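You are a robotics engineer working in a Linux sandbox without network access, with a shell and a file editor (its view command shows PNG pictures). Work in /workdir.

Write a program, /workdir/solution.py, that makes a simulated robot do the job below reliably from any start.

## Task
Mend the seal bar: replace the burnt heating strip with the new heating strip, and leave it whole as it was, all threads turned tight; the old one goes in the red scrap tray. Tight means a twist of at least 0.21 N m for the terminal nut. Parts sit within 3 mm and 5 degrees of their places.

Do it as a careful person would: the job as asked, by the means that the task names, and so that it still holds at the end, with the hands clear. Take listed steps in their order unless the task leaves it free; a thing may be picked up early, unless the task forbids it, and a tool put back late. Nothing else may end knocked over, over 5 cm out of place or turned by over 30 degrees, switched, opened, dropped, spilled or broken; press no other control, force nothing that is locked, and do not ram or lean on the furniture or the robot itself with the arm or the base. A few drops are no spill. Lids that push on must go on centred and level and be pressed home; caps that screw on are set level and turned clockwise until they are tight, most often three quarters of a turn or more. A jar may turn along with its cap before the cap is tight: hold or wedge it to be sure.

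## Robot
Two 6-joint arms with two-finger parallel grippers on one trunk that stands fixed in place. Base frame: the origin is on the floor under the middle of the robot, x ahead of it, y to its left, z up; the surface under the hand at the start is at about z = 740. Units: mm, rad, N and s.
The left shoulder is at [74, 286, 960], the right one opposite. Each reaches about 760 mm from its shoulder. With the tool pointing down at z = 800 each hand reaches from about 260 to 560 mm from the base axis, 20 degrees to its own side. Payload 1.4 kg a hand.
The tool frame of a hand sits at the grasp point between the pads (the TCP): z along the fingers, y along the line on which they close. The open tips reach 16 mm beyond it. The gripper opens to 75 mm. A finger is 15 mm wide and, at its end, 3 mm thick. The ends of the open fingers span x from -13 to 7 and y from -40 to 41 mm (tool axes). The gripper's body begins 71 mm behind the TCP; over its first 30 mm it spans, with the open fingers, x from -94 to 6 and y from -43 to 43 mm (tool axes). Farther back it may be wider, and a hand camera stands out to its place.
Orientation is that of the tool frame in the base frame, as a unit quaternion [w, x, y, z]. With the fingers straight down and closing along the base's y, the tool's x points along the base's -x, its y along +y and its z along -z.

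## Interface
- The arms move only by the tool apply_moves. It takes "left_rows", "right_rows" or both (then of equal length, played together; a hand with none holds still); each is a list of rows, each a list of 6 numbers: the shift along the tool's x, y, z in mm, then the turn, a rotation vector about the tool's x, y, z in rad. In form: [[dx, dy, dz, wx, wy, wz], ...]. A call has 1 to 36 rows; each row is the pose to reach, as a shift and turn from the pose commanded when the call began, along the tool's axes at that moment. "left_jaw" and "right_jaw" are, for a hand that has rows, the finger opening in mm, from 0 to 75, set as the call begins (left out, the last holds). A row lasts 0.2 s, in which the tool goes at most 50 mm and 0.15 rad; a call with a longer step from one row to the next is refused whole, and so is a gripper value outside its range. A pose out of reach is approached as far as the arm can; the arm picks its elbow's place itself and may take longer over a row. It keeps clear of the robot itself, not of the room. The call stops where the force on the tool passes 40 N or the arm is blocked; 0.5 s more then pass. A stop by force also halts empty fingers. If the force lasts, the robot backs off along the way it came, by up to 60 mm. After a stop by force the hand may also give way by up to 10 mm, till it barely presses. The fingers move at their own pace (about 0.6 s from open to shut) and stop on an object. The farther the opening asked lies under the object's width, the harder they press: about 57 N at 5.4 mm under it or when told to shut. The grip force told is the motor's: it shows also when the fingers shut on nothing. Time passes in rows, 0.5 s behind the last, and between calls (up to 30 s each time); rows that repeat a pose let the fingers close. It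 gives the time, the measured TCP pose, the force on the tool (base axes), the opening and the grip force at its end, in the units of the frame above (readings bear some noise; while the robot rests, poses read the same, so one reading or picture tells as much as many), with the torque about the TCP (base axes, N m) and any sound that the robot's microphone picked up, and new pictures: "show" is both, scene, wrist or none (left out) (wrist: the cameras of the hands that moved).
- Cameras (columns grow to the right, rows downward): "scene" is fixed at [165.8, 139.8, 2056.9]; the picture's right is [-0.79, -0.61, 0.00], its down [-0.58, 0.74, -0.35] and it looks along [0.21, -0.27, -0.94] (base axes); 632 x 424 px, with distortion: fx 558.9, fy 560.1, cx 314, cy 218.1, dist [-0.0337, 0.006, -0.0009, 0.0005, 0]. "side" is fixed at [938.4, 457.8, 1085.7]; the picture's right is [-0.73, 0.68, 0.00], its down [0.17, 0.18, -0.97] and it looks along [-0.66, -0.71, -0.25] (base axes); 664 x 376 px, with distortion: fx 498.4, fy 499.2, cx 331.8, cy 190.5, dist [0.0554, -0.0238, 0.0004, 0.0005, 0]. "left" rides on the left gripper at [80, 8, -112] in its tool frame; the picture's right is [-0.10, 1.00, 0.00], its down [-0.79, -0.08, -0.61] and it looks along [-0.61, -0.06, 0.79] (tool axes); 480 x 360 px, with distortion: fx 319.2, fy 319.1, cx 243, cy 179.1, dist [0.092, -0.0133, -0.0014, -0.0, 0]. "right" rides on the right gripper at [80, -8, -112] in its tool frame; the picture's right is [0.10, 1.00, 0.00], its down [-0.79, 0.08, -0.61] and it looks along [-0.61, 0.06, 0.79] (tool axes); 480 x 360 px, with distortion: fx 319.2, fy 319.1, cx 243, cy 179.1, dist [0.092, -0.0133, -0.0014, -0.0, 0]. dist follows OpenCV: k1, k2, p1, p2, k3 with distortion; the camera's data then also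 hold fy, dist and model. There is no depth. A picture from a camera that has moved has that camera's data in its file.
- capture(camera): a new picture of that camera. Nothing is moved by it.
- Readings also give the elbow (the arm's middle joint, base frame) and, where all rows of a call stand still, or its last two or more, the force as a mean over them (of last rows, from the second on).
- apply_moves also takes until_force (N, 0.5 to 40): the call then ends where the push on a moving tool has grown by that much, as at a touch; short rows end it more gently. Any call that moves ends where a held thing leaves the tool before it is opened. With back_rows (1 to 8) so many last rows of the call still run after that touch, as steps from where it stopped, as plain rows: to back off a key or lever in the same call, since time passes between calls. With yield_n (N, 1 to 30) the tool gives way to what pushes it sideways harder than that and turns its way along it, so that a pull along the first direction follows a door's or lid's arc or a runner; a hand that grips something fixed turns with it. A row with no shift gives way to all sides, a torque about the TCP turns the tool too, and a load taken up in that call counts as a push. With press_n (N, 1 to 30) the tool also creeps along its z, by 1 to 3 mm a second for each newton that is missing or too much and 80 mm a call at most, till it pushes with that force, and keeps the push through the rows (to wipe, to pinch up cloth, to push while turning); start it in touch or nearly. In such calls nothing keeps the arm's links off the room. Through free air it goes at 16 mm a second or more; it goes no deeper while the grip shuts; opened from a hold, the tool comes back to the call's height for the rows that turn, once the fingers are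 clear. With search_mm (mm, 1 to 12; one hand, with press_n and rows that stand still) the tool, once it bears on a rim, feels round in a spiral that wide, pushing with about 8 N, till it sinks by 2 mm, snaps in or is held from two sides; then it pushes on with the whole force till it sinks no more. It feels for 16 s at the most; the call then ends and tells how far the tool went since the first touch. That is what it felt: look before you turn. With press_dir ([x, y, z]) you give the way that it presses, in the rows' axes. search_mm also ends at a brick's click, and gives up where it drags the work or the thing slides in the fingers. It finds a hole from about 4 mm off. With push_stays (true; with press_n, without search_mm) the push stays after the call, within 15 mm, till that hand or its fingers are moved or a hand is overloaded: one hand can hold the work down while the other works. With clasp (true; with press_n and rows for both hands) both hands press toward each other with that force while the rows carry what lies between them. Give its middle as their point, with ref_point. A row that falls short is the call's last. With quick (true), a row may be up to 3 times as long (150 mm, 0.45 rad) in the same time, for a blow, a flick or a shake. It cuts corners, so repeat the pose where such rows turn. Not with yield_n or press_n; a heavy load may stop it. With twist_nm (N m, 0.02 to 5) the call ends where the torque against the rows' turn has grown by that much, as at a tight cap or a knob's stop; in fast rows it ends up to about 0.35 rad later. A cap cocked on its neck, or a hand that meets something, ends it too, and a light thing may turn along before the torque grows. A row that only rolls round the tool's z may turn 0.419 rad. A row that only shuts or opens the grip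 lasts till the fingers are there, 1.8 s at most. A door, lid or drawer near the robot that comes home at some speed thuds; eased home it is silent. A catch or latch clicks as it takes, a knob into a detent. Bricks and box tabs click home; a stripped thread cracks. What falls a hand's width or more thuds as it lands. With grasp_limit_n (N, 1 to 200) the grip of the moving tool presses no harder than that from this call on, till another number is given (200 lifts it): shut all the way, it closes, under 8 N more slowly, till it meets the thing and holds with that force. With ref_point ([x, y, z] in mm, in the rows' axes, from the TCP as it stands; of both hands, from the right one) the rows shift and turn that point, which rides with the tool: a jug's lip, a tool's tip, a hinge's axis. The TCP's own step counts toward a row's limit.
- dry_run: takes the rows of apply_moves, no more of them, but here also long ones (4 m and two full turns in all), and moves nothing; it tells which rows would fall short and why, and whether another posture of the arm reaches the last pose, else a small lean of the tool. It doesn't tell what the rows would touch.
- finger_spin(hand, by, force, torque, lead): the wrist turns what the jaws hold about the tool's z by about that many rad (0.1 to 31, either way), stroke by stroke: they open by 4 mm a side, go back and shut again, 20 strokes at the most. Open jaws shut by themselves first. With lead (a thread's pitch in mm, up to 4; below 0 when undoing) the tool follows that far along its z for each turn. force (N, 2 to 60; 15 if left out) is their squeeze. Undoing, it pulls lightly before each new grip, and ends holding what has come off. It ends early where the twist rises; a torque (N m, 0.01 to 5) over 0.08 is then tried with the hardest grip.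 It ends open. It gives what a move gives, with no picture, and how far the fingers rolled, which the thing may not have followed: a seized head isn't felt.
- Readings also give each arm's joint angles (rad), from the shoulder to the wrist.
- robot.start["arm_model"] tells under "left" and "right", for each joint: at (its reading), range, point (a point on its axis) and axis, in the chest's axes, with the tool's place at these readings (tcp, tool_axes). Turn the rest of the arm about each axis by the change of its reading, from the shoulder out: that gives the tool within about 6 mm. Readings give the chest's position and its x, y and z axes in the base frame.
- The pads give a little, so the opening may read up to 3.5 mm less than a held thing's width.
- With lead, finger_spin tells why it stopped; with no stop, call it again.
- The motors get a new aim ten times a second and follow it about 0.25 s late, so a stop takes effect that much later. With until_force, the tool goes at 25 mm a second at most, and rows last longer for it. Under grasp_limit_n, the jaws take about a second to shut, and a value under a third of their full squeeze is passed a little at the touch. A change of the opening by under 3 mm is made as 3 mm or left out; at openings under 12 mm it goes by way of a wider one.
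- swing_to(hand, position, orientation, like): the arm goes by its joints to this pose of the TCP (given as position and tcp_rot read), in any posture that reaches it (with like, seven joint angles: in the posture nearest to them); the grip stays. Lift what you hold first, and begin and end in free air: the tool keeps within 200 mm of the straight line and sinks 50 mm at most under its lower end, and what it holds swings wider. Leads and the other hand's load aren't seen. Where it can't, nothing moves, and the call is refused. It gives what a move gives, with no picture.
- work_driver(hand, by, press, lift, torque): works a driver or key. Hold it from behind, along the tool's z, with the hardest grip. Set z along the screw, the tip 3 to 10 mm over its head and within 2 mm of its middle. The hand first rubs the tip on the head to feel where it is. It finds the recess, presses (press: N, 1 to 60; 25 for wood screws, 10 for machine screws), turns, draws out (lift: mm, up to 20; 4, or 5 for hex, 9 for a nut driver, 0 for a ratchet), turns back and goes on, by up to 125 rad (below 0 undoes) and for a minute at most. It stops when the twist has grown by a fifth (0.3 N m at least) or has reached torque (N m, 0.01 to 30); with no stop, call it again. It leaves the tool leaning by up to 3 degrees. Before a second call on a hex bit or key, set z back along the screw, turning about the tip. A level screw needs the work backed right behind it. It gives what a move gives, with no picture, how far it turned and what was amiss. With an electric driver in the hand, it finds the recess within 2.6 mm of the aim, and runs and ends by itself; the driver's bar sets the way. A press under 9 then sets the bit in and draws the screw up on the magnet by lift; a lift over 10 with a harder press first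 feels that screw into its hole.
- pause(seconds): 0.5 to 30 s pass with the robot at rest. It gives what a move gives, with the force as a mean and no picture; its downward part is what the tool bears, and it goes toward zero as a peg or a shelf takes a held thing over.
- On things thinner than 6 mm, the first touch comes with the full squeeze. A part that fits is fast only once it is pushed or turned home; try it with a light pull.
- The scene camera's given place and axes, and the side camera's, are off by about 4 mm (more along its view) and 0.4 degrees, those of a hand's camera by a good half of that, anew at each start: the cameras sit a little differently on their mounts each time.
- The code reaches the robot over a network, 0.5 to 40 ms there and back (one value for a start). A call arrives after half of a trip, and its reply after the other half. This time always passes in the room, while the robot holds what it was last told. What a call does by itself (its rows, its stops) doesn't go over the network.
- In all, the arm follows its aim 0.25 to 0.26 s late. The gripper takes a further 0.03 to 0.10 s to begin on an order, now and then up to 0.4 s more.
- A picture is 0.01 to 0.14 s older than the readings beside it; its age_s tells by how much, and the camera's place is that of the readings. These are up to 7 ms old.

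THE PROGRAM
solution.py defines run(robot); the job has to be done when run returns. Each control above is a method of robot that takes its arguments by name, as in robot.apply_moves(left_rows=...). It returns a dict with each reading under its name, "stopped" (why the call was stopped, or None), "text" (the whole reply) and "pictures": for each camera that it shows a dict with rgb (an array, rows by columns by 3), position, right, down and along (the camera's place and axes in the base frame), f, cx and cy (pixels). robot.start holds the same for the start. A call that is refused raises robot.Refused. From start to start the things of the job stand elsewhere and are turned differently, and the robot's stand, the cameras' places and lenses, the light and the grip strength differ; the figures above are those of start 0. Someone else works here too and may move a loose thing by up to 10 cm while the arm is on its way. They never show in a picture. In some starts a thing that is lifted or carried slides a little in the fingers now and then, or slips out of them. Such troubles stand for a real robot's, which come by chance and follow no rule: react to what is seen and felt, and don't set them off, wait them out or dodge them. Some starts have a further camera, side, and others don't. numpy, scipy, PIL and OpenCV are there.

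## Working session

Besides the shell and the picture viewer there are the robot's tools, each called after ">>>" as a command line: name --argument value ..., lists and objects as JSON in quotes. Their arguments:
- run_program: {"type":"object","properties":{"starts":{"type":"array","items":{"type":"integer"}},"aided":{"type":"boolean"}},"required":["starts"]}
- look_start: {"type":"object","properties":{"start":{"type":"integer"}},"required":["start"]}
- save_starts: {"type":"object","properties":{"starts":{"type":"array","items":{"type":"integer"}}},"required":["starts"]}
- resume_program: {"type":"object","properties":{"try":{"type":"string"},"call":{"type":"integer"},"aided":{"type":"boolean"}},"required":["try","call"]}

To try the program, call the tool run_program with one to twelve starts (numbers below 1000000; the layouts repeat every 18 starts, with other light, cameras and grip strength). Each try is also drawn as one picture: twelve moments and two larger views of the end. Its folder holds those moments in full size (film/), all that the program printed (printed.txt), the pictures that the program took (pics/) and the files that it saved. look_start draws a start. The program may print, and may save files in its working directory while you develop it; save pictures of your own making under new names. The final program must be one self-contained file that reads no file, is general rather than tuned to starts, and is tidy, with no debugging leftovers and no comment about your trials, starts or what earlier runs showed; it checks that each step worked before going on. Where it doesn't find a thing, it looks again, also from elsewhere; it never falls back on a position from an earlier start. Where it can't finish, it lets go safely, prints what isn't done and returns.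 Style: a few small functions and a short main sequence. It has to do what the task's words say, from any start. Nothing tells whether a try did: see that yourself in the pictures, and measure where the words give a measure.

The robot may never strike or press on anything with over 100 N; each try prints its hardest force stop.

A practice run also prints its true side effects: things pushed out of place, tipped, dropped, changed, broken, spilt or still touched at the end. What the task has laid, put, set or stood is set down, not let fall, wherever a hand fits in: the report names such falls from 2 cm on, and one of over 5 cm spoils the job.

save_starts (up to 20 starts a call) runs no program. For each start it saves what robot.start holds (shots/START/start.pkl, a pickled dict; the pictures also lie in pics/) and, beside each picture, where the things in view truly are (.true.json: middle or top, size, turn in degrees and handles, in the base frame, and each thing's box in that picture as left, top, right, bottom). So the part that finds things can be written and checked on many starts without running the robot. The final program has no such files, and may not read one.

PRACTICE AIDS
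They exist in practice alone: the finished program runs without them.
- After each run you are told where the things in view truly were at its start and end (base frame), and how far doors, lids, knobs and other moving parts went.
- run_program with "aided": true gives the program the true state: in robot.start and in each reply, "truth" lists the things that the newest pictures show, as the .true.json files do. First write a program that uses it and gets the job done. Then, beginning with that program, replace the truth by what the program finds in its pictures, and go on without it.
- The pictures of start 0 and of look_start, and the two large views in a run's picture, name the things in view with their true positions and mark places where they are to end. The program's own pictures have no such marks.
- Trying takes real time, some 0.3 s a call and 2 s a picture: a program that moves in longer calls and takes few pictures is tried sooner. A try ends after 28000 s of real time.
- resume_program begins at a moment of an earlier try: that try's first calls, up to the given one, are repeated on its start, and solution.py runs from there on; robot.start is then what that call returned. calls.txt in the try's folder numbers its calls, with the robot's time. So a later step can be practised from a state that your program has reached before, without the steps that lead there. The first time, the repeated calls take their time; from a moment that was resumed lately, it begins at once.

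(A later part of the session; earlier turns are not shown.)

```bash
cd /workdir/dev && sed -n 520,960p main.py
```

```text
            step = give @ J.T @ miss
            step += give[2] / give[2, 2] * max(0, self.STRETCHED - q[2] - step[2])
            q = np.clip(q + step / max(1, 2 * np.abs(step).max()), *self.limits.T)
        return q, norm(miss)

    def bearing(self, p):
        return np.arctan2(p[1] - self.points[0, 1], p[0] - self.points[0, 0])

    def strain(self, T, heights):
        """How badly a pose of the tool suits the arm: stretched, twisted, or near the robot, its idle hand or things."""
        corners, bearing, wrist = carry(T, self.HULL), self.bearing(T[:3, 3]), carry(T, (0, 0, -200))[:2]
        backwards = (flat(yaw=-bearing) @ T)[1, 1] < -0.3
        far = norm(wrist - self.points[0, :2]) > 540 or norm([wrist, T[:2, 3]] - self.other.berth, axis=1).min() < 180
        room = min(norm(corners[0, :2] - self.points[0, :2]) - 80, (np.abs(corners) - BEAM).max(1).min())
        ahead = (np.abs(T[:3, 3]) - BEAM)[:2].max()
        if backwards or far or room < 0 or ahead < 10:
            return np.inf
        q, miss = self.solve(T, np.array([bearing * self.axes[0, 2], 0.6, 1.4, 1.0, np.pi / 2, 0]), 6)
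        q, miss = self.solve(self.misread(T, q), q, 6)
        if miss > 0.5 or (np.abs(q[:, None] - self.limits) < 0.17).any():
            return np.inf
        overlap = (heights[cell_of(corners)] + 5 - corners[:, 2]).max()
        close = max(0, 1 - room / 30) ** 2 * 2 + (max(0, 75 - ahead) / 70) ** 2 + 2 * self.hazards[cell_of(corners)].max()
        return 6 * max(0, 1.2 - q[2]) ** 2 + 0.15 * q[5] ** 2 + close + (overlap > 0) * (3 + overlap / 4)

    def effort(self, T, heights):
        """The strain of working at a pose and of hovering over it."""
        strain = self.strain(T, heights)
        return strain if strain == np.inf else strain + 0.3 * min(15, self.strain(up(T, TABLE + CARRY + 25 - T[2, 3]), heights))

    def read(self, reply):
        """Takes in the readings of a reply and gives the angles of the motors."""
        def get(name):
            return np.array(reply[f"{self.side}_{name}"], float)
        T = pose(get("position"), Rotation.from_quat(np.roll(get("tcp_rot"), -1)).as_matrix())
        motors = self.solve(T, get("joint angles")[self.JOINTS])[0]
        self.link = np.clip(self.link, motors[0] - self.PLAY, motors[0] + self.PLAY)
        self.q, self.opening, self.twist = np.r_[self.link, motors[1:]], float(get("opening")), get("moment")[2]
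        self.place_load()
        return motors

    def halt(self, reply):
        """After a stop the robot aims at about where the arm has got to; what that is off by has to be learnt anew."""
        self.aim, self.gain = self.read(reply), 0.6

    def state(self, q):
        """The posture, the count of moves and how each source of error moves the tool."""
        T, J = self.chain(q)
        weight = (levered(T[:3, :3] @ (-5, 0, -110)) @ J)[2] / 100
        sources = np.c_[J, J * weight, levered(T[:3, 3] - [400, 0, TABLE]), block_diag(T[:3, :3], T[:3, :3])]
        return q[None], np.array([self.moves]), sources[None]

    def where(self):
        return nudge(self.chain(self.q)[0], self.errors.mean(self.state(self.q)))

    def misread(self, T, q):
        """The pose that is read when the tool is truly at T, in a posture near q."""
        return nudge(T, -self.errors.mean(self.state(q)))

    def place_load(self):
        if self.load:
            self.load.place = self.where() @ self.hold

    def pinches(self):
        """Whether the fingers are shut on something of the width that they were after."""
        return -3.5 < self.opening - self.width < 0.7

    def holds(self):
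        return self.load is not None and abs(self.opening - self.width) < 4

    def unload(self, place):
        """Notes that the load now rests at the place, and gives it."""
        part, self.load = self.load, None
        part.place, part.astray = place, False
        return part

    def holding(self, place, z=0.0, spot=(0, 0), rise=0.0, sway=0.0):
        """The pose of the tool that has the load z over a place and at a spot along that place's axes. The far end of a
        long load is higher by `rise` and to the side by `sway`."""
        tail = self.load.tail
        turn = np.array([0, -rise, sway]) / (2 * tail or np.inf)
        return up(place, z) @ pose((spot[0] - tail, spot[1], 0), turn) @ flat(tail) @ inv(self.hold)

    def hand(self):
        T = self.where()
        return [Part("finger", FINGERS[s], T @ flat(y=s * self.opening / 2)) for s in ENDS] + [Part("palm", PALM, T)]

    def polar(self, T):
        """A pose as its bearing, its heading from there, and the shift and turn that are left without these two."""
        bearing = self.bearing(T[:3, 3])
        T = inv(flat(*self.points[0], bearing)) @ T
        heading = np.arctan2(-T[0, 1], T[1, 1])
        return np.r_[bearing, heading, T[:3, 3], gap(flat(yaw=-heading) @ T, DOWN)[3:]]

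    def poses(self, rows):
        """The poses whose polar forms are the rows."""
        bearing, heading = (Rotation.from_rotvec(rows[:, [k]] * (0, 0, 1)) for k in (0, 1))
        T = np.tile(np.eye(4), (len(rows), 1, 1))
        T[:, :3, :3] = (bearing * heading * Rotation.from_rotvec(rows[:, 5:])).as_matrix()
        T[:, :3, 3] = self.points[0] + bearing.apply(rows[:, 2:5])
        return T @ DOWN

    def route(self, start, goal, spine=((0, 0, 0),)):
        """The cost of the best way between two poses, and the poses that it leads through. To get past things that may be
        tall, the hand is drawn towards the shoulder. A long load, given by points along it, stays level and off the robot."""
        ends, best = np.array([self.polar(start), self.polar(goal)]), (np.inf, [])
        inner = ends * np.repeat([1, len(spine) > 1], [5, 3])
        inner[:, 2], inner[:, 4] = 190 + 150 * norm(inner[:, 5:], axis=1), TABLE + 160 - self.points[0, 2]
        for share in np.linspace(0, 1, 6):
            via = ends + share * (inner - ends)
            way = self.poses(np.concatenate(np.linspace([ends[0], *via], [*via, ends[1]], 16, axis=1)))
            points = np.r_[self.HULL, spine] @ way[:, :3, :3].transpose(0, 2, 1) + way[:, None, :3, 3]
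            if share > best[0] or share and (np.abs(points[:, len(self.HULL):, :2]) + 25 < BEAM[:2]).all(2).any():
                break
            cost = share + (self.hazards[cell_of(points[1:])] * norm(np.diff(points, axis=0), axis=2)).max(1).sum() / 15
            if cost < best[0]:
                best = cost, self.poses(via) if share else []
        return best

    def track(self, goals, pace):
        """The joint angles along a way through the goals that curves round the shoulder."""
        T, q, path = self.where(), self.q, []
        for goal in goals:
            start, end, v = self.polar(T), self.polar(goal), gap(goal, T)
            count = int(max(norm(v[:3]) / pace, norm(v[3:]) / 0.14, abs(sum((end - start)[:2])) / 0.14)) + 1
            for point in self.poses(np.linspace(start, end, count + 1)[1:]):
                for _ in range(2):
                    q, miss = self.solve(self.misread(point, q), q)
                if miss > 15:
                    raise Mishap(f"the {self.side} arm cannot reach its goal")
                path.append(q)
            T = goal
        return path

    def led(self, path):
        """Adds to each joint the lead that its friction asks for."""
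        reach = norm(self.where()[:2, 3] - self.points[0, :2])
        slack = np.array([6.5, 3 + 0.025 * reach, 7, 5, 5.7, 5.3]) * 1e-3
        lead, aims = np.clip(self.aim - self.bias - self.q, -slack, slack), []
        for before, q in zip([self.q] + path, path):
            lead = np.clip(lead + (q - before) / 0.0015 * slack, -slack, slack)
            aims.append(q + lead + self.bias)
        return aims

    def split(self, a, b):
        v = gap(self.chain(a)[0], self.chain(b)[0])
        if norm(v[:3]) < 48 and norm(v[3:]) < 0.148:
            return [b]
        return self.split(a, (a + b) / 2) + self.split((a + b) / 2, b)

    def send(self, aims, **options):
        """Plays the aims of the joints as rows. Gives why they were stopped, if they were."""
        while aims:
            steps = [q for a, b in zip([self.aim] + aims, aims) for q in self.split(a, b)]
            back, batch, aims = inv(self.chain(self.aim)[0]), steps[:36], steps[36:]
            rows = [gap(back @ self.chain(q)[0], np.eye(4)).round(7).tolist() for q in batch]
            reply = self.robot.apply_moves(**{f"{self.side}_rows": rows}, **options)
            self.moves += 1
            if reply["stopped"]:
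                self.halt(reply)
                self.other.halt(reply)
                return reply["stopped"]
            if "out of reach" in reply["text"]:
                self.halt(reply)
                continue
            for self.aim in batch:
                self.link = np.clip(self.link, self.aim[0] - 2 * self.PLAY, self.aim[0] + 2 * self.PLAY)
            self.read(reply)
        return None

    def move(self, *goals, pace=35.0, jaw=None, twist=None):
        """Sets the fingers, if asked to, and then passes through the goals. Only a given twist may cut that short."""
        path, options = self.track(goals, pace), {}
        if jaw is not None:
            options[f"{self.side}_jaw"] = float(jaw)
        if twist:
            options["twist_nm"] = twist
        stopped = self.send([self.aim] * (jaw is not None) + self.led(path), **options)
        if stopped and not twist:
            raise Mishap(stopped)
        return path

    def goto(self, *goals, **options):
        """A move through free air, from which the arm also learns how it sags."""
        before = self.q
        target = self.move(*goals, **options)[-1]
        self.bias += self.gain * np.clip(target - self.q, -0.012, 0.012) * (np.abs(self.q - before) > 0.004)
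        self.gain = max(0.2, 0.75 * self.gain)

    def travel(self, goal, **options):
        """A move over the bench that keeps clear of what may be tall."""
        load = [carry(self.hold, self.load.spine)] if self.load else []
        self.goto(*self.route(self.where(), goal, *load)[1], goal, **options)

    def rise(self, pace=20.0):
        """Straight up, till the fingertips or what they hold can pass over everything on the bench."""
        lowest = self.load.corners()[:, 2].min() if self.load else self.where()[2, 3] - 15
        if lowest < TABLE + CARRY - 5:
            self.move(up(self.where(), TABLE + CARRY - lowest), pace=pace)

    def folded(self, bearing):
        return flat(*self.points[0, :2], 0, bearing) @ pinch((190, 0, TABLE + 250))

    def tuck(self, aside=0.0):
        """Folds the arm up near its shoulder, out of the way of the other arm and of the scene camera."""
        self.rise()
        bearing = self.waiting - aside * np.sign(self.points[0, 1])
        self.goto(self.folded(self.bearing(self.where()[:3, 3])), self.folded(bearing), pace=45)
        self.aside = aside

    def picture(self):
        """Takes a picture by the hand's camera. The fingertips in the first one tell how the camera sits."""
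        self.view = View(self.robot.capture(camera=self.side)["pictures"][self.side], self.where() @ self.mount)
        if not self.errors.errors:
            T, hand = self.where(), self.hand()
            frame = pose(self.view.place[:3, 3], T[:3, :3])
            motion, share, _ = fit(self.view, hand[:2], hand[2:], frame, leeway(2.5, 2.5, 2.5, 0, 0, 0))
            if share > 0.35:
                self.mount = inv(motion @ T) @ self.view.place
                self.view.place = T @ self.mount

    def doubt(self):
        return 2 * self.errors.doubt(self.state(self.q)) + leeway(0.5, 0.5, 0.5, 0.15, 0.15, 0.15)

    def learn(self, seen, info, doubt):
        """Takes in the pose at which the tool was seen, given a doubt about the things that showed it."""
        noise = 2 * inv(info + inv(leeway(50, 50, 50, 10, 10, 10))) + leeway(0.18, 0.18, 0.18, 0.08, 0.08, 0.08)
        self.errors.learn(self.state(self.q), gap(seen, self.chain(self.q)[0]), noise + doubt)
        self.place_load()
        self.view.place = self.where() @ self.mount

    def orient(self, firm, slack, others):
        """Corrects the arm by the firm parts in the last picture; the slack ones help to find them. Tells whether they
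        were seen clearly."""
        T, others, doubt = self.where(), others + self.hand(), self.doubt()
        wide = 6 * doubt + leeway(2, 2, 2, 0.7, 0.7, 0.7) if self.errors.errors else doubt
        rough, share, _ = wary_fit(self.view, firm + slack, others, pose(T[:3, 3]), doubt, wide, 0.04)
        firm, slack = ([part.moved(rough) for part in parts] for parts in (firm, slack))
        fine, sure, info = fit(self.view, firm, slack + others, pose((rough @ T)[:3, 3]), leeway(3, 3, 3, 1, 1, 1), 0)
        clear = min(share, sure) > SEEN and max(share, sure) > CLEAR
        if clear:
            self.learn(inv(fine @ rough) @ T, info, 0)
        return clear

    def sight(self, movers, others, doubt, tries=600, least=SEEN):
        """Fits standing parts to the last picture and shares the misfit out between the arm's error and the parts'
        place. Gives the motion that corrects that place, or None if the picture does not show them."""
        T, place = self.where(), movers[0].place
        there, back = levered(place[:3, 3] - T[:3, 3]), levered(T[:3, 3] - place[:3, 3])
        both = doubt + there @ self.doubt() @ there.T
        motion, share, info = fit(self.view, movers, others + self.hand(), pose(place[:3, 3]), both, tries)
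        if share < least:
            return None
        self.learn(nudge(T, -back @ gap(motion @ place, place)), there.T @ info @ there, back @ doubt @ back.T)
        free = np.diag(doubt) > np.diag(leeway(0.2, 0.2, 0.2, 0.01, 0.01, 0.01))
        return nudge(place, gap(self.where() @ inv(T) @ motion @ place, place) * free) @ inv(place)

    def sight_load(self, others):
        """Finds how the load sits in the fingers; it may have slid. The pitch of a long load does not show."""
        T, others = self.where(), others + self.hand()
        if not self.holds():
            raise Mishap(f"the {self.load.name} has left the fingers")
        self.load.place = T @ self.gripped
        firm, slid = leeway(1, 0.4, 0.5, 0.4, 0.4, 0.4), leeway(3, 0.4, 5, 0.5, 0.5 if self.load.tail else 5, 0.5)
        pads = T @ flat(z=12)
        motion, share, _ = wary_fit(self.view, [self.load], others, pads, firm, slid, 0.15)
        if share > SEEN:
            self.hold = inv(T) @ motion @ self.load.place
            if norm(gap(motion @ pads, pads)[:3]) > 3:
                self.gripped = self.hold
        self.place_load()


# ---------------------------------------------------------------- the bench

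class Bench:
    """What is on the bench, and what the arms can do with it."""

    def __init__(self, robot):
        self.robot, self.arms = robot, [Arm(robot, "left", 0.0), Arm(robot, "right", -1.45)]
        self.arms[1].other, self.arms[0].other = self.arms
        self.top, self.jig, self.bar = Part("bench top", [], np.eye(4)), Part("jig", JIG), Part("seal bar", BAR)
        self.tray, self.rest = Part("scrap tray", TRAY), Part("strip rest", REST)
        self.new = Part("new strip", NEW_STRIP, span=(338, 14), grips=[((-134, 0, -5), 0)],
                        seat=flat(z=36), rims=(STUD_TOP, SHANK), tail=STUD)
        self.old = Part("burnt strip", OLD_STRIP, span=(338, 14), grips=[((x, 0, -4.5), 0) for x in (-40, 40, 100)],
                        seat=flat(z=36), tail=STUD)
        self.cover = Part("cover", COVER, falls=[(90, 0), (-90, 0), (180, 0)], span=(288, 22), grips=[((-120, 0, 4), 0)],
                          core=(0, 0, 8), seat=flat(z=27), rims=[40], tail=144)
        self.clamps = [Part("end clamp", CLAMP, turns=1, falls=[(90, 0), (-90, 0), (180, 0), (0, -90)], span=(39, 26),
                            grips=[((2, 0, 2), 0), ((2, 0, 2), np.pi)], core=(6.5, 0, 7),
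                            spare=[((6.5, 0, 2), np.pi / 2), ((6.5, 0, 2), -np.pi / 2)],
                            seat=flat(end * STUD, 0, 40, np.pi * (end > 0)), rims=(STUD_TOP, SHANK)) for end in ENDS]
        self.nuts = [Part("terminal nut", NUT, turns=12, falls=[(0, 35), (0, 90), (0, 180)], span=(28, 28),
                          grips=[((0, 0, 2.5), 0)], core=(0, 0, 10.5),
                          seat=flat(end * STUD, 0, SHANK), rims=[STUD_TOP]) for end in ENDS]
        self.mounted = [self.bar, self.old, self.cover, *self.clamps, *self.nuts]
        self.parts, self.strange, self.at_first = [], np.zeros(MAP.shape[:2]), None
        self.attempt, self.dice = 0, np.random.default_rng(0)

    def but(self, *parts):
        return [part for part in self.parts if part not in parts]

    def whim(self):
        """A random cost that makes a step go another way after it has failed twice."""
        return 0.6 * max(0, self.attempt - 1) * self.dice.random()

    def heights(self, *ignored):
        """For each cell of the map, the top of the highest thing within 30 mm; unknown things count as tall."""
        top = TABLE + 100.0 * self.strange
        for part in self.but(*ignored):
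            for solid in part.solids:
                corners, inside = carry(part.place, solid.corners), np.zeros(top.shape, np.uint8)
                cv2.fillConvexPoly(inside, cv2.convexHull(np.int32(np.column_stack(cell_of(corners)[::-1]))), 1)
                top = np.maximum(top, inside * corners[:, 2].max())
        return cv2.dilate(top, cv2.getStructuringElement(cv2.MORPH_ELLIPSE, (2 * int(30 / CELL) + 1,) * 2))

    def cramped(self, arm):
        """For each cell of the map, the share of its surroundings that is taken up by other things or hard to reach."""
        reach = norm(MAP - arm.points[0, :2], axis=2)
        hard = np.pad((self.heights() > TABLE + CARRY)[1:-1, 1:-1], 1, constant_values=True) | (abs(reach - 390) > 190)
        return cv2.GaussianBlur(np.float32(hard), (0, 0), 70 / CELL, borderType=cv2.BORDER_REPLICATE)

    def tops(self, points, ignored):
        """The height of whatever stands at each of the points."""
        depth = cast(pose((0, 0, TABLE + 5e4), (np.pi, 0, 0)), self.but(ignored), points[:, :2] * (1, -1) / 5e4)[0]
        return TABLE + np.maximum(0, 5e4 - depth)

    def spots(self, part):
        """The places at which a part can lie on a free patch of the bench."""
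        room = distance_transform_edt(np.pad(self.heights(part)[1:-1, 1:-1] == TABLE, 1)) * CELL > (3 if part.tail else 14)
        spots = [flat(*p, TABLE, k * np.pi / 8) for p in MAP[::10, ::10][room[::10, ::10]] for k in range(16)]
        return [spot for spot in spots if room[cell_of(carry(spot, part.spine))].all()]

    # ------------------------------------------------------------ looking

    def overviews(self):
        """Pictures of the whole bench by the scene camera: with the idle arms tucked away, and with them elsewhere."""
        for aside in (0.0, 0.7, 0.0):
            for arm in self.arms:
                if not arm.load and arm.aside != aside:
                    arm.tuck(aside)
            yield View(self.robot.capture(camera="scene")["pictures"]["scene"])

    def find(self, movers, near=None, views=()):
        """Finds parts anywhere on the bench, or near a place: in the pictures given, or else in new ones."""
        others, stand = self.but(*movers), Part("stand", STAND, np.eye(4))
        odds = MAP[..., 0] > 0 if near is None else norm(MAP - near[:2, 3], axis=2) < 150
        for view in chain(views, self.overviews()):
            worth, motion = max(search(view, movers, [*others, stand], odds), key=lambda f: f[0], default=(0, None))
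            if worth > 0.55:
                for part in movers:
                    part.place = motion @ part.place
                self.parts = others + movers
                return
        raise Mishap(f"the {movers[0].name} is not to be seen")

    def survey(self):
        for part in self.mounted:
            part.place = up(part.seat, TABLE)
        self.jig.place, self.tray.place, self.rest.place, self.new.place = (flat(z=TABLE + z) for z in (0, 0, 0, 14))
        views = list(self.overviews())
        for movers in [self.jig, *self.mounted], [self.tray], [self.new]:
            self.find(movers, views=views)
        self.find([self.rest], self.new.place, views)
        self.at_first = views, [part.at(part.place.copy()) for part in self.parts]
        self.chart(np.any([view.bare() for view in views], axis=0))

    def chart(self, bare):
        """Maps what is neither bare bench nor a known part. Where that is wide and not in front of the bench, it may be tall."""
        self.strange = cv2.morphologyEx(np.uint8(~bare & (self.heights() == TABLE)), cv2.MORPH_OPEN, np.ones((3, 3))) > 0
        tall = depth_in(self.strange & np.maximum.accumulate(depth_in(bare) > 10)) > 15
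        for arm in self.arms:
            arm.hazards = np.maximum((depth_in(tall) + 55) / 40, 0) ** 2

    def look(self, arm, *targets):
        """Takes a picture by the hand, and by it corrects the arm, the bar, the targets and the load. Tells whether the
        bar was seen clearly."""
        arm.picture()
        firm = [part for part in self.mounted if part is self.bar or part in self.nuts and part not in targets]
        slack = [part for part in self.mounted if part not in firm and (part.tail or part not in targets)]
        clear = arm.orient([self.jig, *firm], slack, self.but(self.jig, *firm, *slack))
        if not arm.errors.errors:
            raise Mishap(f"the {arm.side} hand does not see the jig")
        if clear:
            centred = self.jig.place @ inv(self.bar.place)    # the bar has a little play in its jig
            motion = arm.sight([part.moved(centred) for part in firm], self.but(*firm), loose(0.8, 0.3), 0, CLEAR)
            for part in self.mounted if motion is not None else []:
                part.place = motion @ centred @ part.place
        for part in targets:
            if part in self.clamps and part in self.mounted:
                swivels = [self.bar.place @ part.seat @ turn for turn in YAWS]
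                part.place = self.likeliest(arm, part, self.doubt(part), swivels)[0]
            self.pin(arm, part, self.doubt(part), FAINT if part.fallen() else SEEN)
            if part in self.mounted:
                part.place[2, 3] = max(part.place[2, 3], TABLE + part.seat[2, 3])
        if arm.load:
            arm.sight_load(self.but(arm.load))
        return clear

    def doubt(self, part, mm=4):
        """How far a part may be from where it is thought to be."""
        if part in self.mounted and part in self.nuts:
            return leeway(0.5, 0.5, 2, 0, 0, 0)
        axes = block_diag(flat(yaw=heading_of(part.place))[:3, :3], part.place[:3, :3])
        if part in self.mounted and part is self.cover:
            return axes @ leeway(6, 1.5, 0.1, 0, 0, 0.7) @ axes.T
        if part.astray:
            return axes @ leeway(mm, mm, mm / 2, 8, *((3, 1.5) if part.tail else (8, 8))) @ axes.T
        return loose(1.5 if part in self.mounted else mm, 10 if part in self.clamps + self.nuts else 0.7)

    def likeliest(self, arm, part, doubt, guesses):
        """The place near one of the guesses at which a part fits the hand's last picture best, and how well it does."""
        def tried(T):
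            motion, share, _ = fit(arm.view, [part.at(T)], self.but(part) + arm.hand(), pose(T[:3, 3]), doubt)
            return motion @ T, share - 0.03 * (part in self.mounted) * norm(gap(T, part.place)[3:])

        return max(map(tried, guesses), key=lambda found: found[1])

    def pin(self, arm, part, doubt, least):
        """Corrects the place of a part by the hand's last picture."""
        motion = arm.sight([part], self.but(part), doubt, 600, least)
        part.lost = motion is None
        if part.lost:
            raise Mishap(f"the {part.name} is not seen at its place")
        part.place = motion @ part.place

    def vantages(self, arms, part, points, away):
        """Arms and their poses for a look at one of some points of a part, the best first. It shows best from its side,
        except for the end of a long one."""
        heights, views = self.heights(), []
        for arm, p, heading, lean in product(arms, carry(part.place, points), np.linspace(-1.2, 1.2, 5), LEANS[:5]):
            T = pinch(p, arm.bearing(p) + heading, lean) @ flat(30, 0, -away)
            askance = lean ** 4 if part.tail else 1 - abs(T[:3, 1] @ part.place[:3, 0]) + abs(lean - 0.5)
            views.append((arm.strain(T, heights) + askance + 0.6 * (arm.aside is not None) + self.whim(), arm, T))
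        return [(arm, T) for cost, arm, T in sorted(views, key=lambda view: view[0]) if cost < np.inf]

    def peer(self, part, points):
        """Looks from some way off at one of some points of a part. Gives the arm."""
        for arm, T in self.vantages(self.arms, part, points, 100)[:3]:
            with suppress(Mishap):
```

```bash
cd /workdir/dev && sed -n 960,1250p main.py
```

```text
            with suppress(Mishap):
                self.use(arm, T[:3, 3])
                arm.travel(T, jaw=45)
                self.look(arm)
                return arm
        raise Mishap(f"neither hand can look at the {part.name}")

    def hanging(self, part):
        """The ways in which a small part near a stud may hang aslant on its tip."""
        tips = [self.bar.place @ up(clamp.seat, STUD_TOP - 6 - clamp.seat[2, 3]) for clamp in self.clamps]
        slants = [flat(yaw=yaw) @ pose(turn=(roll, 0.65, 0)) for yaw, roll in product(np.linspace(-0.6, 0.6, 5), repeat=2)]
        return [tip @ slant for tip in tips for slant in slants if not part.tail and norm((tip - part.place)[:2, 3]) < 50]

    def examine(self, part):
        """Finds how a part lies that may have fallen over or onto something."""
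        for least in SEEN, CLEAR if self.attempt < 3 else SEEN:
            arm = self.peer(part, [np.add(part.core, (0.85 * end * part.tail, 0, 0)) for end in ENDS])
            below = self.tops(carry(part.place, np.concatenate([solid.edges[:, 0] for solid in part.solids])), part)
            levels = np.unique(np.percentile(below, (10, 60, 97), method="nearest").round())
            middle = flat(*carry(part.place, part.core)[:2], 0, heading_of(part.place))
            guesses = [part.resting(middle @ turn @ rest @ pose(-np.array(part.core)), z)
                       for turn, rest, z in product(YAWS[:1] if part.tail else YAWS, part.rests, levels)]
            last, part.astray = part.place, False
            part.place, level_share = self.likeliest(arm, part, self.doubt(part, 7), guesses)
            if levels.max() > TABLE:
                part.astray = True
                place, share = self.likeliest(arm, part, self.doubt(part, 7), [last, part.place, *guesses, *self.hanging(part)])
                part.astray = share > level_share + 0.08
                part.place = place if part.astray else part.place
            self.pin(arm, part, self.doubt(part, 7), least)

    def use(self, arm, p):
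        """Clears the way for an arm to work at p. The first time, it learns its errors by looking at the jig."""
        self.withdraw(arm)
        arm.rise()
        if arm.aside is not None:
            arm.goto(arm.folded(np.clip(arm.bearing(p) * arm.axes[0, 2], 0, 1) * arm.axes[0, 2]), pace=45, jaw=45)
        arm.aside = None
        if not arm.errors.errors:
            for _, T in self.vantages([arm], self.bar, [(x, 0, 30) for x in (-130, 130)], 140)[:3]:
                with suppress(Mishap):
                    arm.travel(T)
                    return self.look(arm)

    # ------------------------------------------------------------ taking and putting

    def crowding(self, part, T):
        """How much stands where the fingers have to go to take the part, or between them."""
        half = part.width(inv(part.place) @ T) / 2
        points = carry(T, [(x, side * y, z) for z in range(14, -70, -7) for x in (6, 0.9 * z - 21)
                           for y in np.linspace(half - 6, half + 15 - z / 4, 5) for side in ENDS])
        room = np.maximum(points[:, 2] - 3, part.corners()[:, 2].min() + 2) - self.tops(points, part)
        return np.sqrt(-0.5 * room[room < 0].sum())

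    def plan(self, part, support, places):
        """The easiest way to move a part to one of the places on a support: its cost, the arm, the grip, the turn of the
        part and the number of the place."""
        def awkward(T, cramped):    # a long part had better not be swung round
            way, swing = norm((T - part.place)[:2, 3]), abs(T[:3, 0] @ part.place[:3, 1])
            return way / 1000 + (part.tail * swing / 35 if part.tail else 3 * cramped[cell_of(T[:3, 3])])

        def ranked(cramped):
            return sorted((awkward(T, cramped), k) for k, T in enumerate(places))

        heights, places = self.heights(part), [support.place @ place for place in places]
        best, ways = (np.inf,), {arm: ranked(self.cramped(arm)) for arm in self.arms}
        grips = part.grips if support is self.bar or part in self.mounted else [*part.grips, *part.spare]
        for lean, arm, (point, heading) in product([*LEANS, *TILTS[:2]], self.arms, grips):
            grip = pinch(point, heading, lean)
            cost, turn = min(((arm.effort(part.place @ t @ grip, heights), t) for t in part.turns), key=lambda c: c[0])
            cost += lean ** 2 + 8 * (lean < 0) + 0.1 * (arm.aside is not None) + self.whim()
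            cost += self.crowding(part, part.place @ turn @ grip)
            for way, k in ways[arm]:
                if cost + way >= best[0]:
                    break
                total = cost + way + arm.effort(places[k] @ grip, heights)
                if total < best[0]:
                    total += arm.route(part.place @ turn @ grip, places[k] @ grip, carry(inv(grip), part.spine))[0]
                best = min(best, (total, arm, grip, turn, k), key=lambda option: option[0])
        if best[0] == np.inf:
            raise Mishap(f"neither arm can move the {part.name}")
        return best

    def cost(self, part, support, places):
        with suppress(Mishap):
            return self.plan(part, support, places)[0]
        return np.inf

    def approach(self, arm, part, grip):
        """Brings the open fingers round the part, looking on the way."""
        self.use(arm, part.place[:3, 3])
        high, arm.width = up(part.place @ grip @ flat(z=-40), 20), part.width(grip)
        arm.travel(up(high, max(0, TABLE + CARRY + 15 - high[2, 3])), jaw=arm.width + 16)
        self.look(arm, part)
        arm.goto(up(part.place @ grip, 18), pace=20)
        self.look(arm, part)
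        goal = part.place @ grip
        arm.goto(goal, pace=6)
        sag = gap(goal, arm.where())[2]
        if sag > 3:    # a stretched arm may come to rest too low
            arm.move(up(goal, 18), up(goal, sag - 1.5), pace=6)

    def take(self, arm, part, grip):
        self.approach(arm, part, grip)
        arm.move(jaw=0)
        part.lost = not arm.pinches()
        if part.lost:
            raise Mishap(f"the fingers missed the {part.name}")
        offset = gap(inv(arm.where()) @ part.place @ grip, np.eye(4)) * [1, 0, 1, 0, 1, 0]
        arm.hold = arm.gripped = nudge(np.eye(4), offset) @ inv(grip)
        arm.load, part.lay = part, part.place
        self.mounted = [other for other in self.mounted if other is not part]
        arm.rise(pace=7)
        self.look(arm)

    def let_go(self, arm, part):
        """Opens the fingers and looks whether the part stays at its place, or how it has tipped."""
        arm.move(arm.where())
        arm.move(up(arm.where(), 25), pace=10, jaw=arm.width + 16)
        if part.fallen():
            self.examine(part)
        else:
            self.look(arm, part)

    def put(self, arm, support, place):
        """Sets the load down at a place on the support. What has to end under the beam is slid there, tail first."""
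        def over(height, slid=1.0):
            return arm.holding(support.place @ place, height, (way * (1 - slid), 0), 25 * (way > 0 and height > 10))

        goal = support.place @ place
        way = max(0, BEAM[0] + 15 - carry(goal, (-arm.load.tail, 0, 0))[0]) / max(goal[0, 0], 0.5)
        arm.travel(over(CARRY - 5, 0))
        arm.goto(over(30, 0), pace=20)
        self.look(arm, *([support] if support is self.tray and way < 60 else []))    # from farther ahead it is out of view
        arm.goto(over(16, 0), over(16), pace=15)
        arm.move(over(10), over(-4), pace=3)
        if norm(gap(arm.where(), over(0))[:3]) > 45:
            part, heights = arm.load, self.heights(arm.load)
            spot = min(self.spots(part), key=lambda T: arm.effort(arm.holding(T), heights) + self.whim(), default=part.lay)
            part.refuge = self.top, spot
            raise Mishap(f"the {part.name} has not got to its place")
        self.let_go(arm, arm.unload(support.place @ place))

    def offset(self, part, seat):
        """Where a part, or the tail of a long one, is from a seat on the bar."""
        return carry(inv(self.bar.place @ seat) @ part.place, (-part.tail, 0, 0)) + (part.tail, 0, 0)

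    def poised(self, arm, seat, height, spot=(0, 0), far=None, sway=0.0):
        """The pose of the tool that has the load at a height over a seat on the bar. The far end of a long load stays
        clear of the rims unless its height is given."""
        far = max(arm.load.rims[0], height) + 8 if far is None else far
        return arm.holding(self.bar.place @ seat, height, spot, far - height, sway)

    def tap(self, arm, seat, rim, last, spot):
        """Lifts the load over a rim, lowers it at another spot and tells where from the rim's middle it is then read."""
        arm.move(*[self.poised(arm, seat, rim + z, xy) for z, xy in ((4.5, last), (4.5, spot), (-6.5, spot))], pace=4)
        return self.offset(arm.load, up(seat, rim))

    def sink(self, arm, seat, rim, last, middle):
        """Taps round the middle till the load sinks below a rim, and gives the spot where it did. Where the rim is felt
        to be higher than thought, the seat is raised to match."""
        for spot in TAPS + middle:
            felt, last = self.tap(arm, seat, rim, last, spot), spot
            if felt[2] < -3.4 and norm(felt[:2]) < (8 if arm.load.tail else BESIDE):
                return spot
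            seat[2, 3] += max(felt[2], 0)
        raise Mishap(f"the {arm.load.name} does not go on")

    def descend(self, arm, seat, floor):
        """Feels the load's way down to the floor over its seat. A first tap beside the mark tells the true level. A long
        part goes tail first, as the camera shows that end; its far end sways as it sinks, till it catches."""
        part = arm.load
        backwards, sideways = (inv(self.bar.place @ seat) @ arm.where())[:2, :2].T
        middle = -ALOOF * backwards
        spot = middle + 6.5 * sideways
        seat = up(seat, max(-3, self.tap(arm, seat, part.rims[0], spot, spot)[2]))
        for rim in part.rims:
            spot = middle = self.sink(arm, seat, rim, spot, middle)
        if part.tail:
            arm.move(*[self.poised(arm, seat, 2.5 + (rim - 8) * 0.8 ** k, spot + (np.sin(1.3 * k), 0),
                                   (part.rims[0] + 8) * (1 - k / 32), 5 * np.sin(0.8 * k) * np.sin(0.1 * k) ** 0.5)
                       for k in range(32)])
            arm.move(self.poised(arm, seat, -1.5, spot, far=-1), pace=5)
        else:    # a clamp is kept off the cover's end
            arm.move(self.poised(arm, seat, floor - 3.5, spot - (2.5 * (part in self.clamps), 0)), pace=3)
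        arm.picture()
        arm.sight_load(self.but(part))
        if self.offset(part, seat)[2] > floor + (5 if part.tail else 2.7):
            raise Mishap(f"the {part.name} does not go down")
        if part in self.nuts and self.look(arm) and norm(self.offset(part, seat)[:2]) > BESIDE:
            raise Mishap("the nut has gone down beside its stud")

    def thread(self, arm, seat):
        """Brings the load over a stud, or the cover over the strip, and leaves it on its seat."""
        part, floor = arm.load, NUT_TURNS * (arm.load in self.nuts)
        arm.travel(self.poised(arm, seat, CARRY + 5 - seat[2, 3]))
        self.look(arm)
        arm.goto(self.poised(arm, seat, part.rims[0] + (16 if part is self.cover else 8)), pace=12)
        if not self.look(arm):
            raise Mishap("the bar is not seen clearly")
        self.descend(arm, seat, floor)
        self.mounted.append(arm.unload(up(self.bar.place @ seat, floor)))
        if part is self.cover:
            self.centre(arm, seat)
        self.let_go(arm, part)
        if part is self.cover and abs(self.offset(part, seat)[0] - ALOOF) > 1.5 + 0.2 * self.attempt:
            raise Mishap("the cover is not midway between the studs")
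        if part.tail:
            self.check_far_end(part)

    def centre(self, arm, seat):
        """Slides the cover on the bar till it leaves room for both clamps."""
        for _ in range(4):
            self.look(arm, self.cover)
            miss, before = self.offset(self.cover, seat)[:2] - (ALOOF, 0), arm.where()
            if abs(miss[0]) < 0.8:
                break
            arm.move(pose(-self.cover.place[:3, :2] @ miss) @ before)
            self.cover.place = flat(*gap(arm.where(), before)[:2]) @ self.cover.place

    def check_far_end(self, part):
        arm = self.peer(part, [(part.tail - 10, 0, 0)])
        level, caught = leeway(1.5, 1, 0.7, 0.3, 0.1, 0.2), leeway(1.5, 1, 0.7, 2, 3, 1)
        motion = wary_fit(arm.view, [part], self.but(part) + arm.hand(), part.place @ flat(-part.tail), level, caught, 0.12)[0]
        if 2 * part.tail * (motion @ part.place)[2, 0] > 9:
            raise Mishap(f"the far end of the {part.name} is not down")

    def transfer(self, part, support, places):
        """Moves a part to one of the places on the support."""
        self.retrieve(part)
        _, arm, grip, turn, k = self.plan(part, support, places)
        part.place = part.place @ turn
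        if support is not self.bar:
            part.refuge = support, places[k]
        elif part not in self.mounted:
            part.refuge = self.top, part.place
        self.take(arm, part, grip)
        if support is self.bar:
            self.thread(arm, places[k])
        else:
            self.put(arm, support, places[k])

    def park(self, part):
        """Lays a part on the bench. The cover may also go on the strip rest, on the side that the new strip leaves free."""
        spots = self.spots(part)
        if part is self.cover:
            side = -np.sign((inv(self.rest.place) @ self.new.place)[1, 3])
            spots += [self.rest.place @ flat(0, 25 * side, 14) @ turn for turn in part.turns]
        self.transfer(part, self.top, spots)

    def scrapped(self):
        return not self.old.lost and (np.abs(carry(inv(self.tray.place), self.old.corners())) < (187, 39, 20)).all()

    def scrap(self):
        if not self.scrapped():
            self.transfer(self.old, self.tray, [flat(z=5) @ turn for turn in self.old.turns])
        with suppress(Mishap):
            self.find([self.tray], self.tray.place)
        if not self.scrapped():
            raise Mishap("the burnt strip is not in the tray")

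    def refit(self, part):
        """Puts a part on its seat. One that lies badly for that is first laid more handily."""
        self.retrieve(part)
        seats = [part.seat @ turn for turn in part.turns]
        direct = self.cost(part, self.bar, seats)
        if direct > 7:
            least, arm, grip = self.plan(part.at(self.bar.place @ part.seat), self.bar, seats)[:3]
            heights = self.heights(part)
            spots = [spot for spot in self.spots(part) if arm.effort(spot @ grip, heights) < 2]
            if self.cost(part, self.top, spots) + least + 3 < direct:
                self.transfer(part, self.top, spots)
        self.transfer(part, self.bar, seats)

    # ------------------------------------------------------------ the nuts

    def sweep(self, nut, way):
        """The arm that can turn the nut farthest, and the grips of one stroke. That runs anticlockwise for the way 1
        and clockwise for -1."""
        heights, options = self.heights(), []
        for arm, lean in product(self.arms, LEANS):
            point = (0, 0, 8.5 + 3 * lean)    # high enough for the fingers to miss the clamp
            grips = [pinch(point, arm.bearing(nut.place[:3, 3]) + way * h, lean) for h in np.linspace(-1.2, 1.2, 19)]
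            efforts = np.array([arm.effort(nut.place @ grip, heights) for grip in grips])
            runs = label(efforts < max(2, self.attempt))[0]
            for run in range(1, runs.max() + 1):
                steps = np.flatnonzero(runs == run)
                worth = len(steps) / 7 - efforts[steps].mean() - lean ** 2 - self.whim()
                options.append((worth, arm, grips[steps[0]:steps[-1] + 1]))
        _, arm, grips = max(options, key=lambda o: o[0], default=(0, None, []))
        if len(grips) < 4:
```

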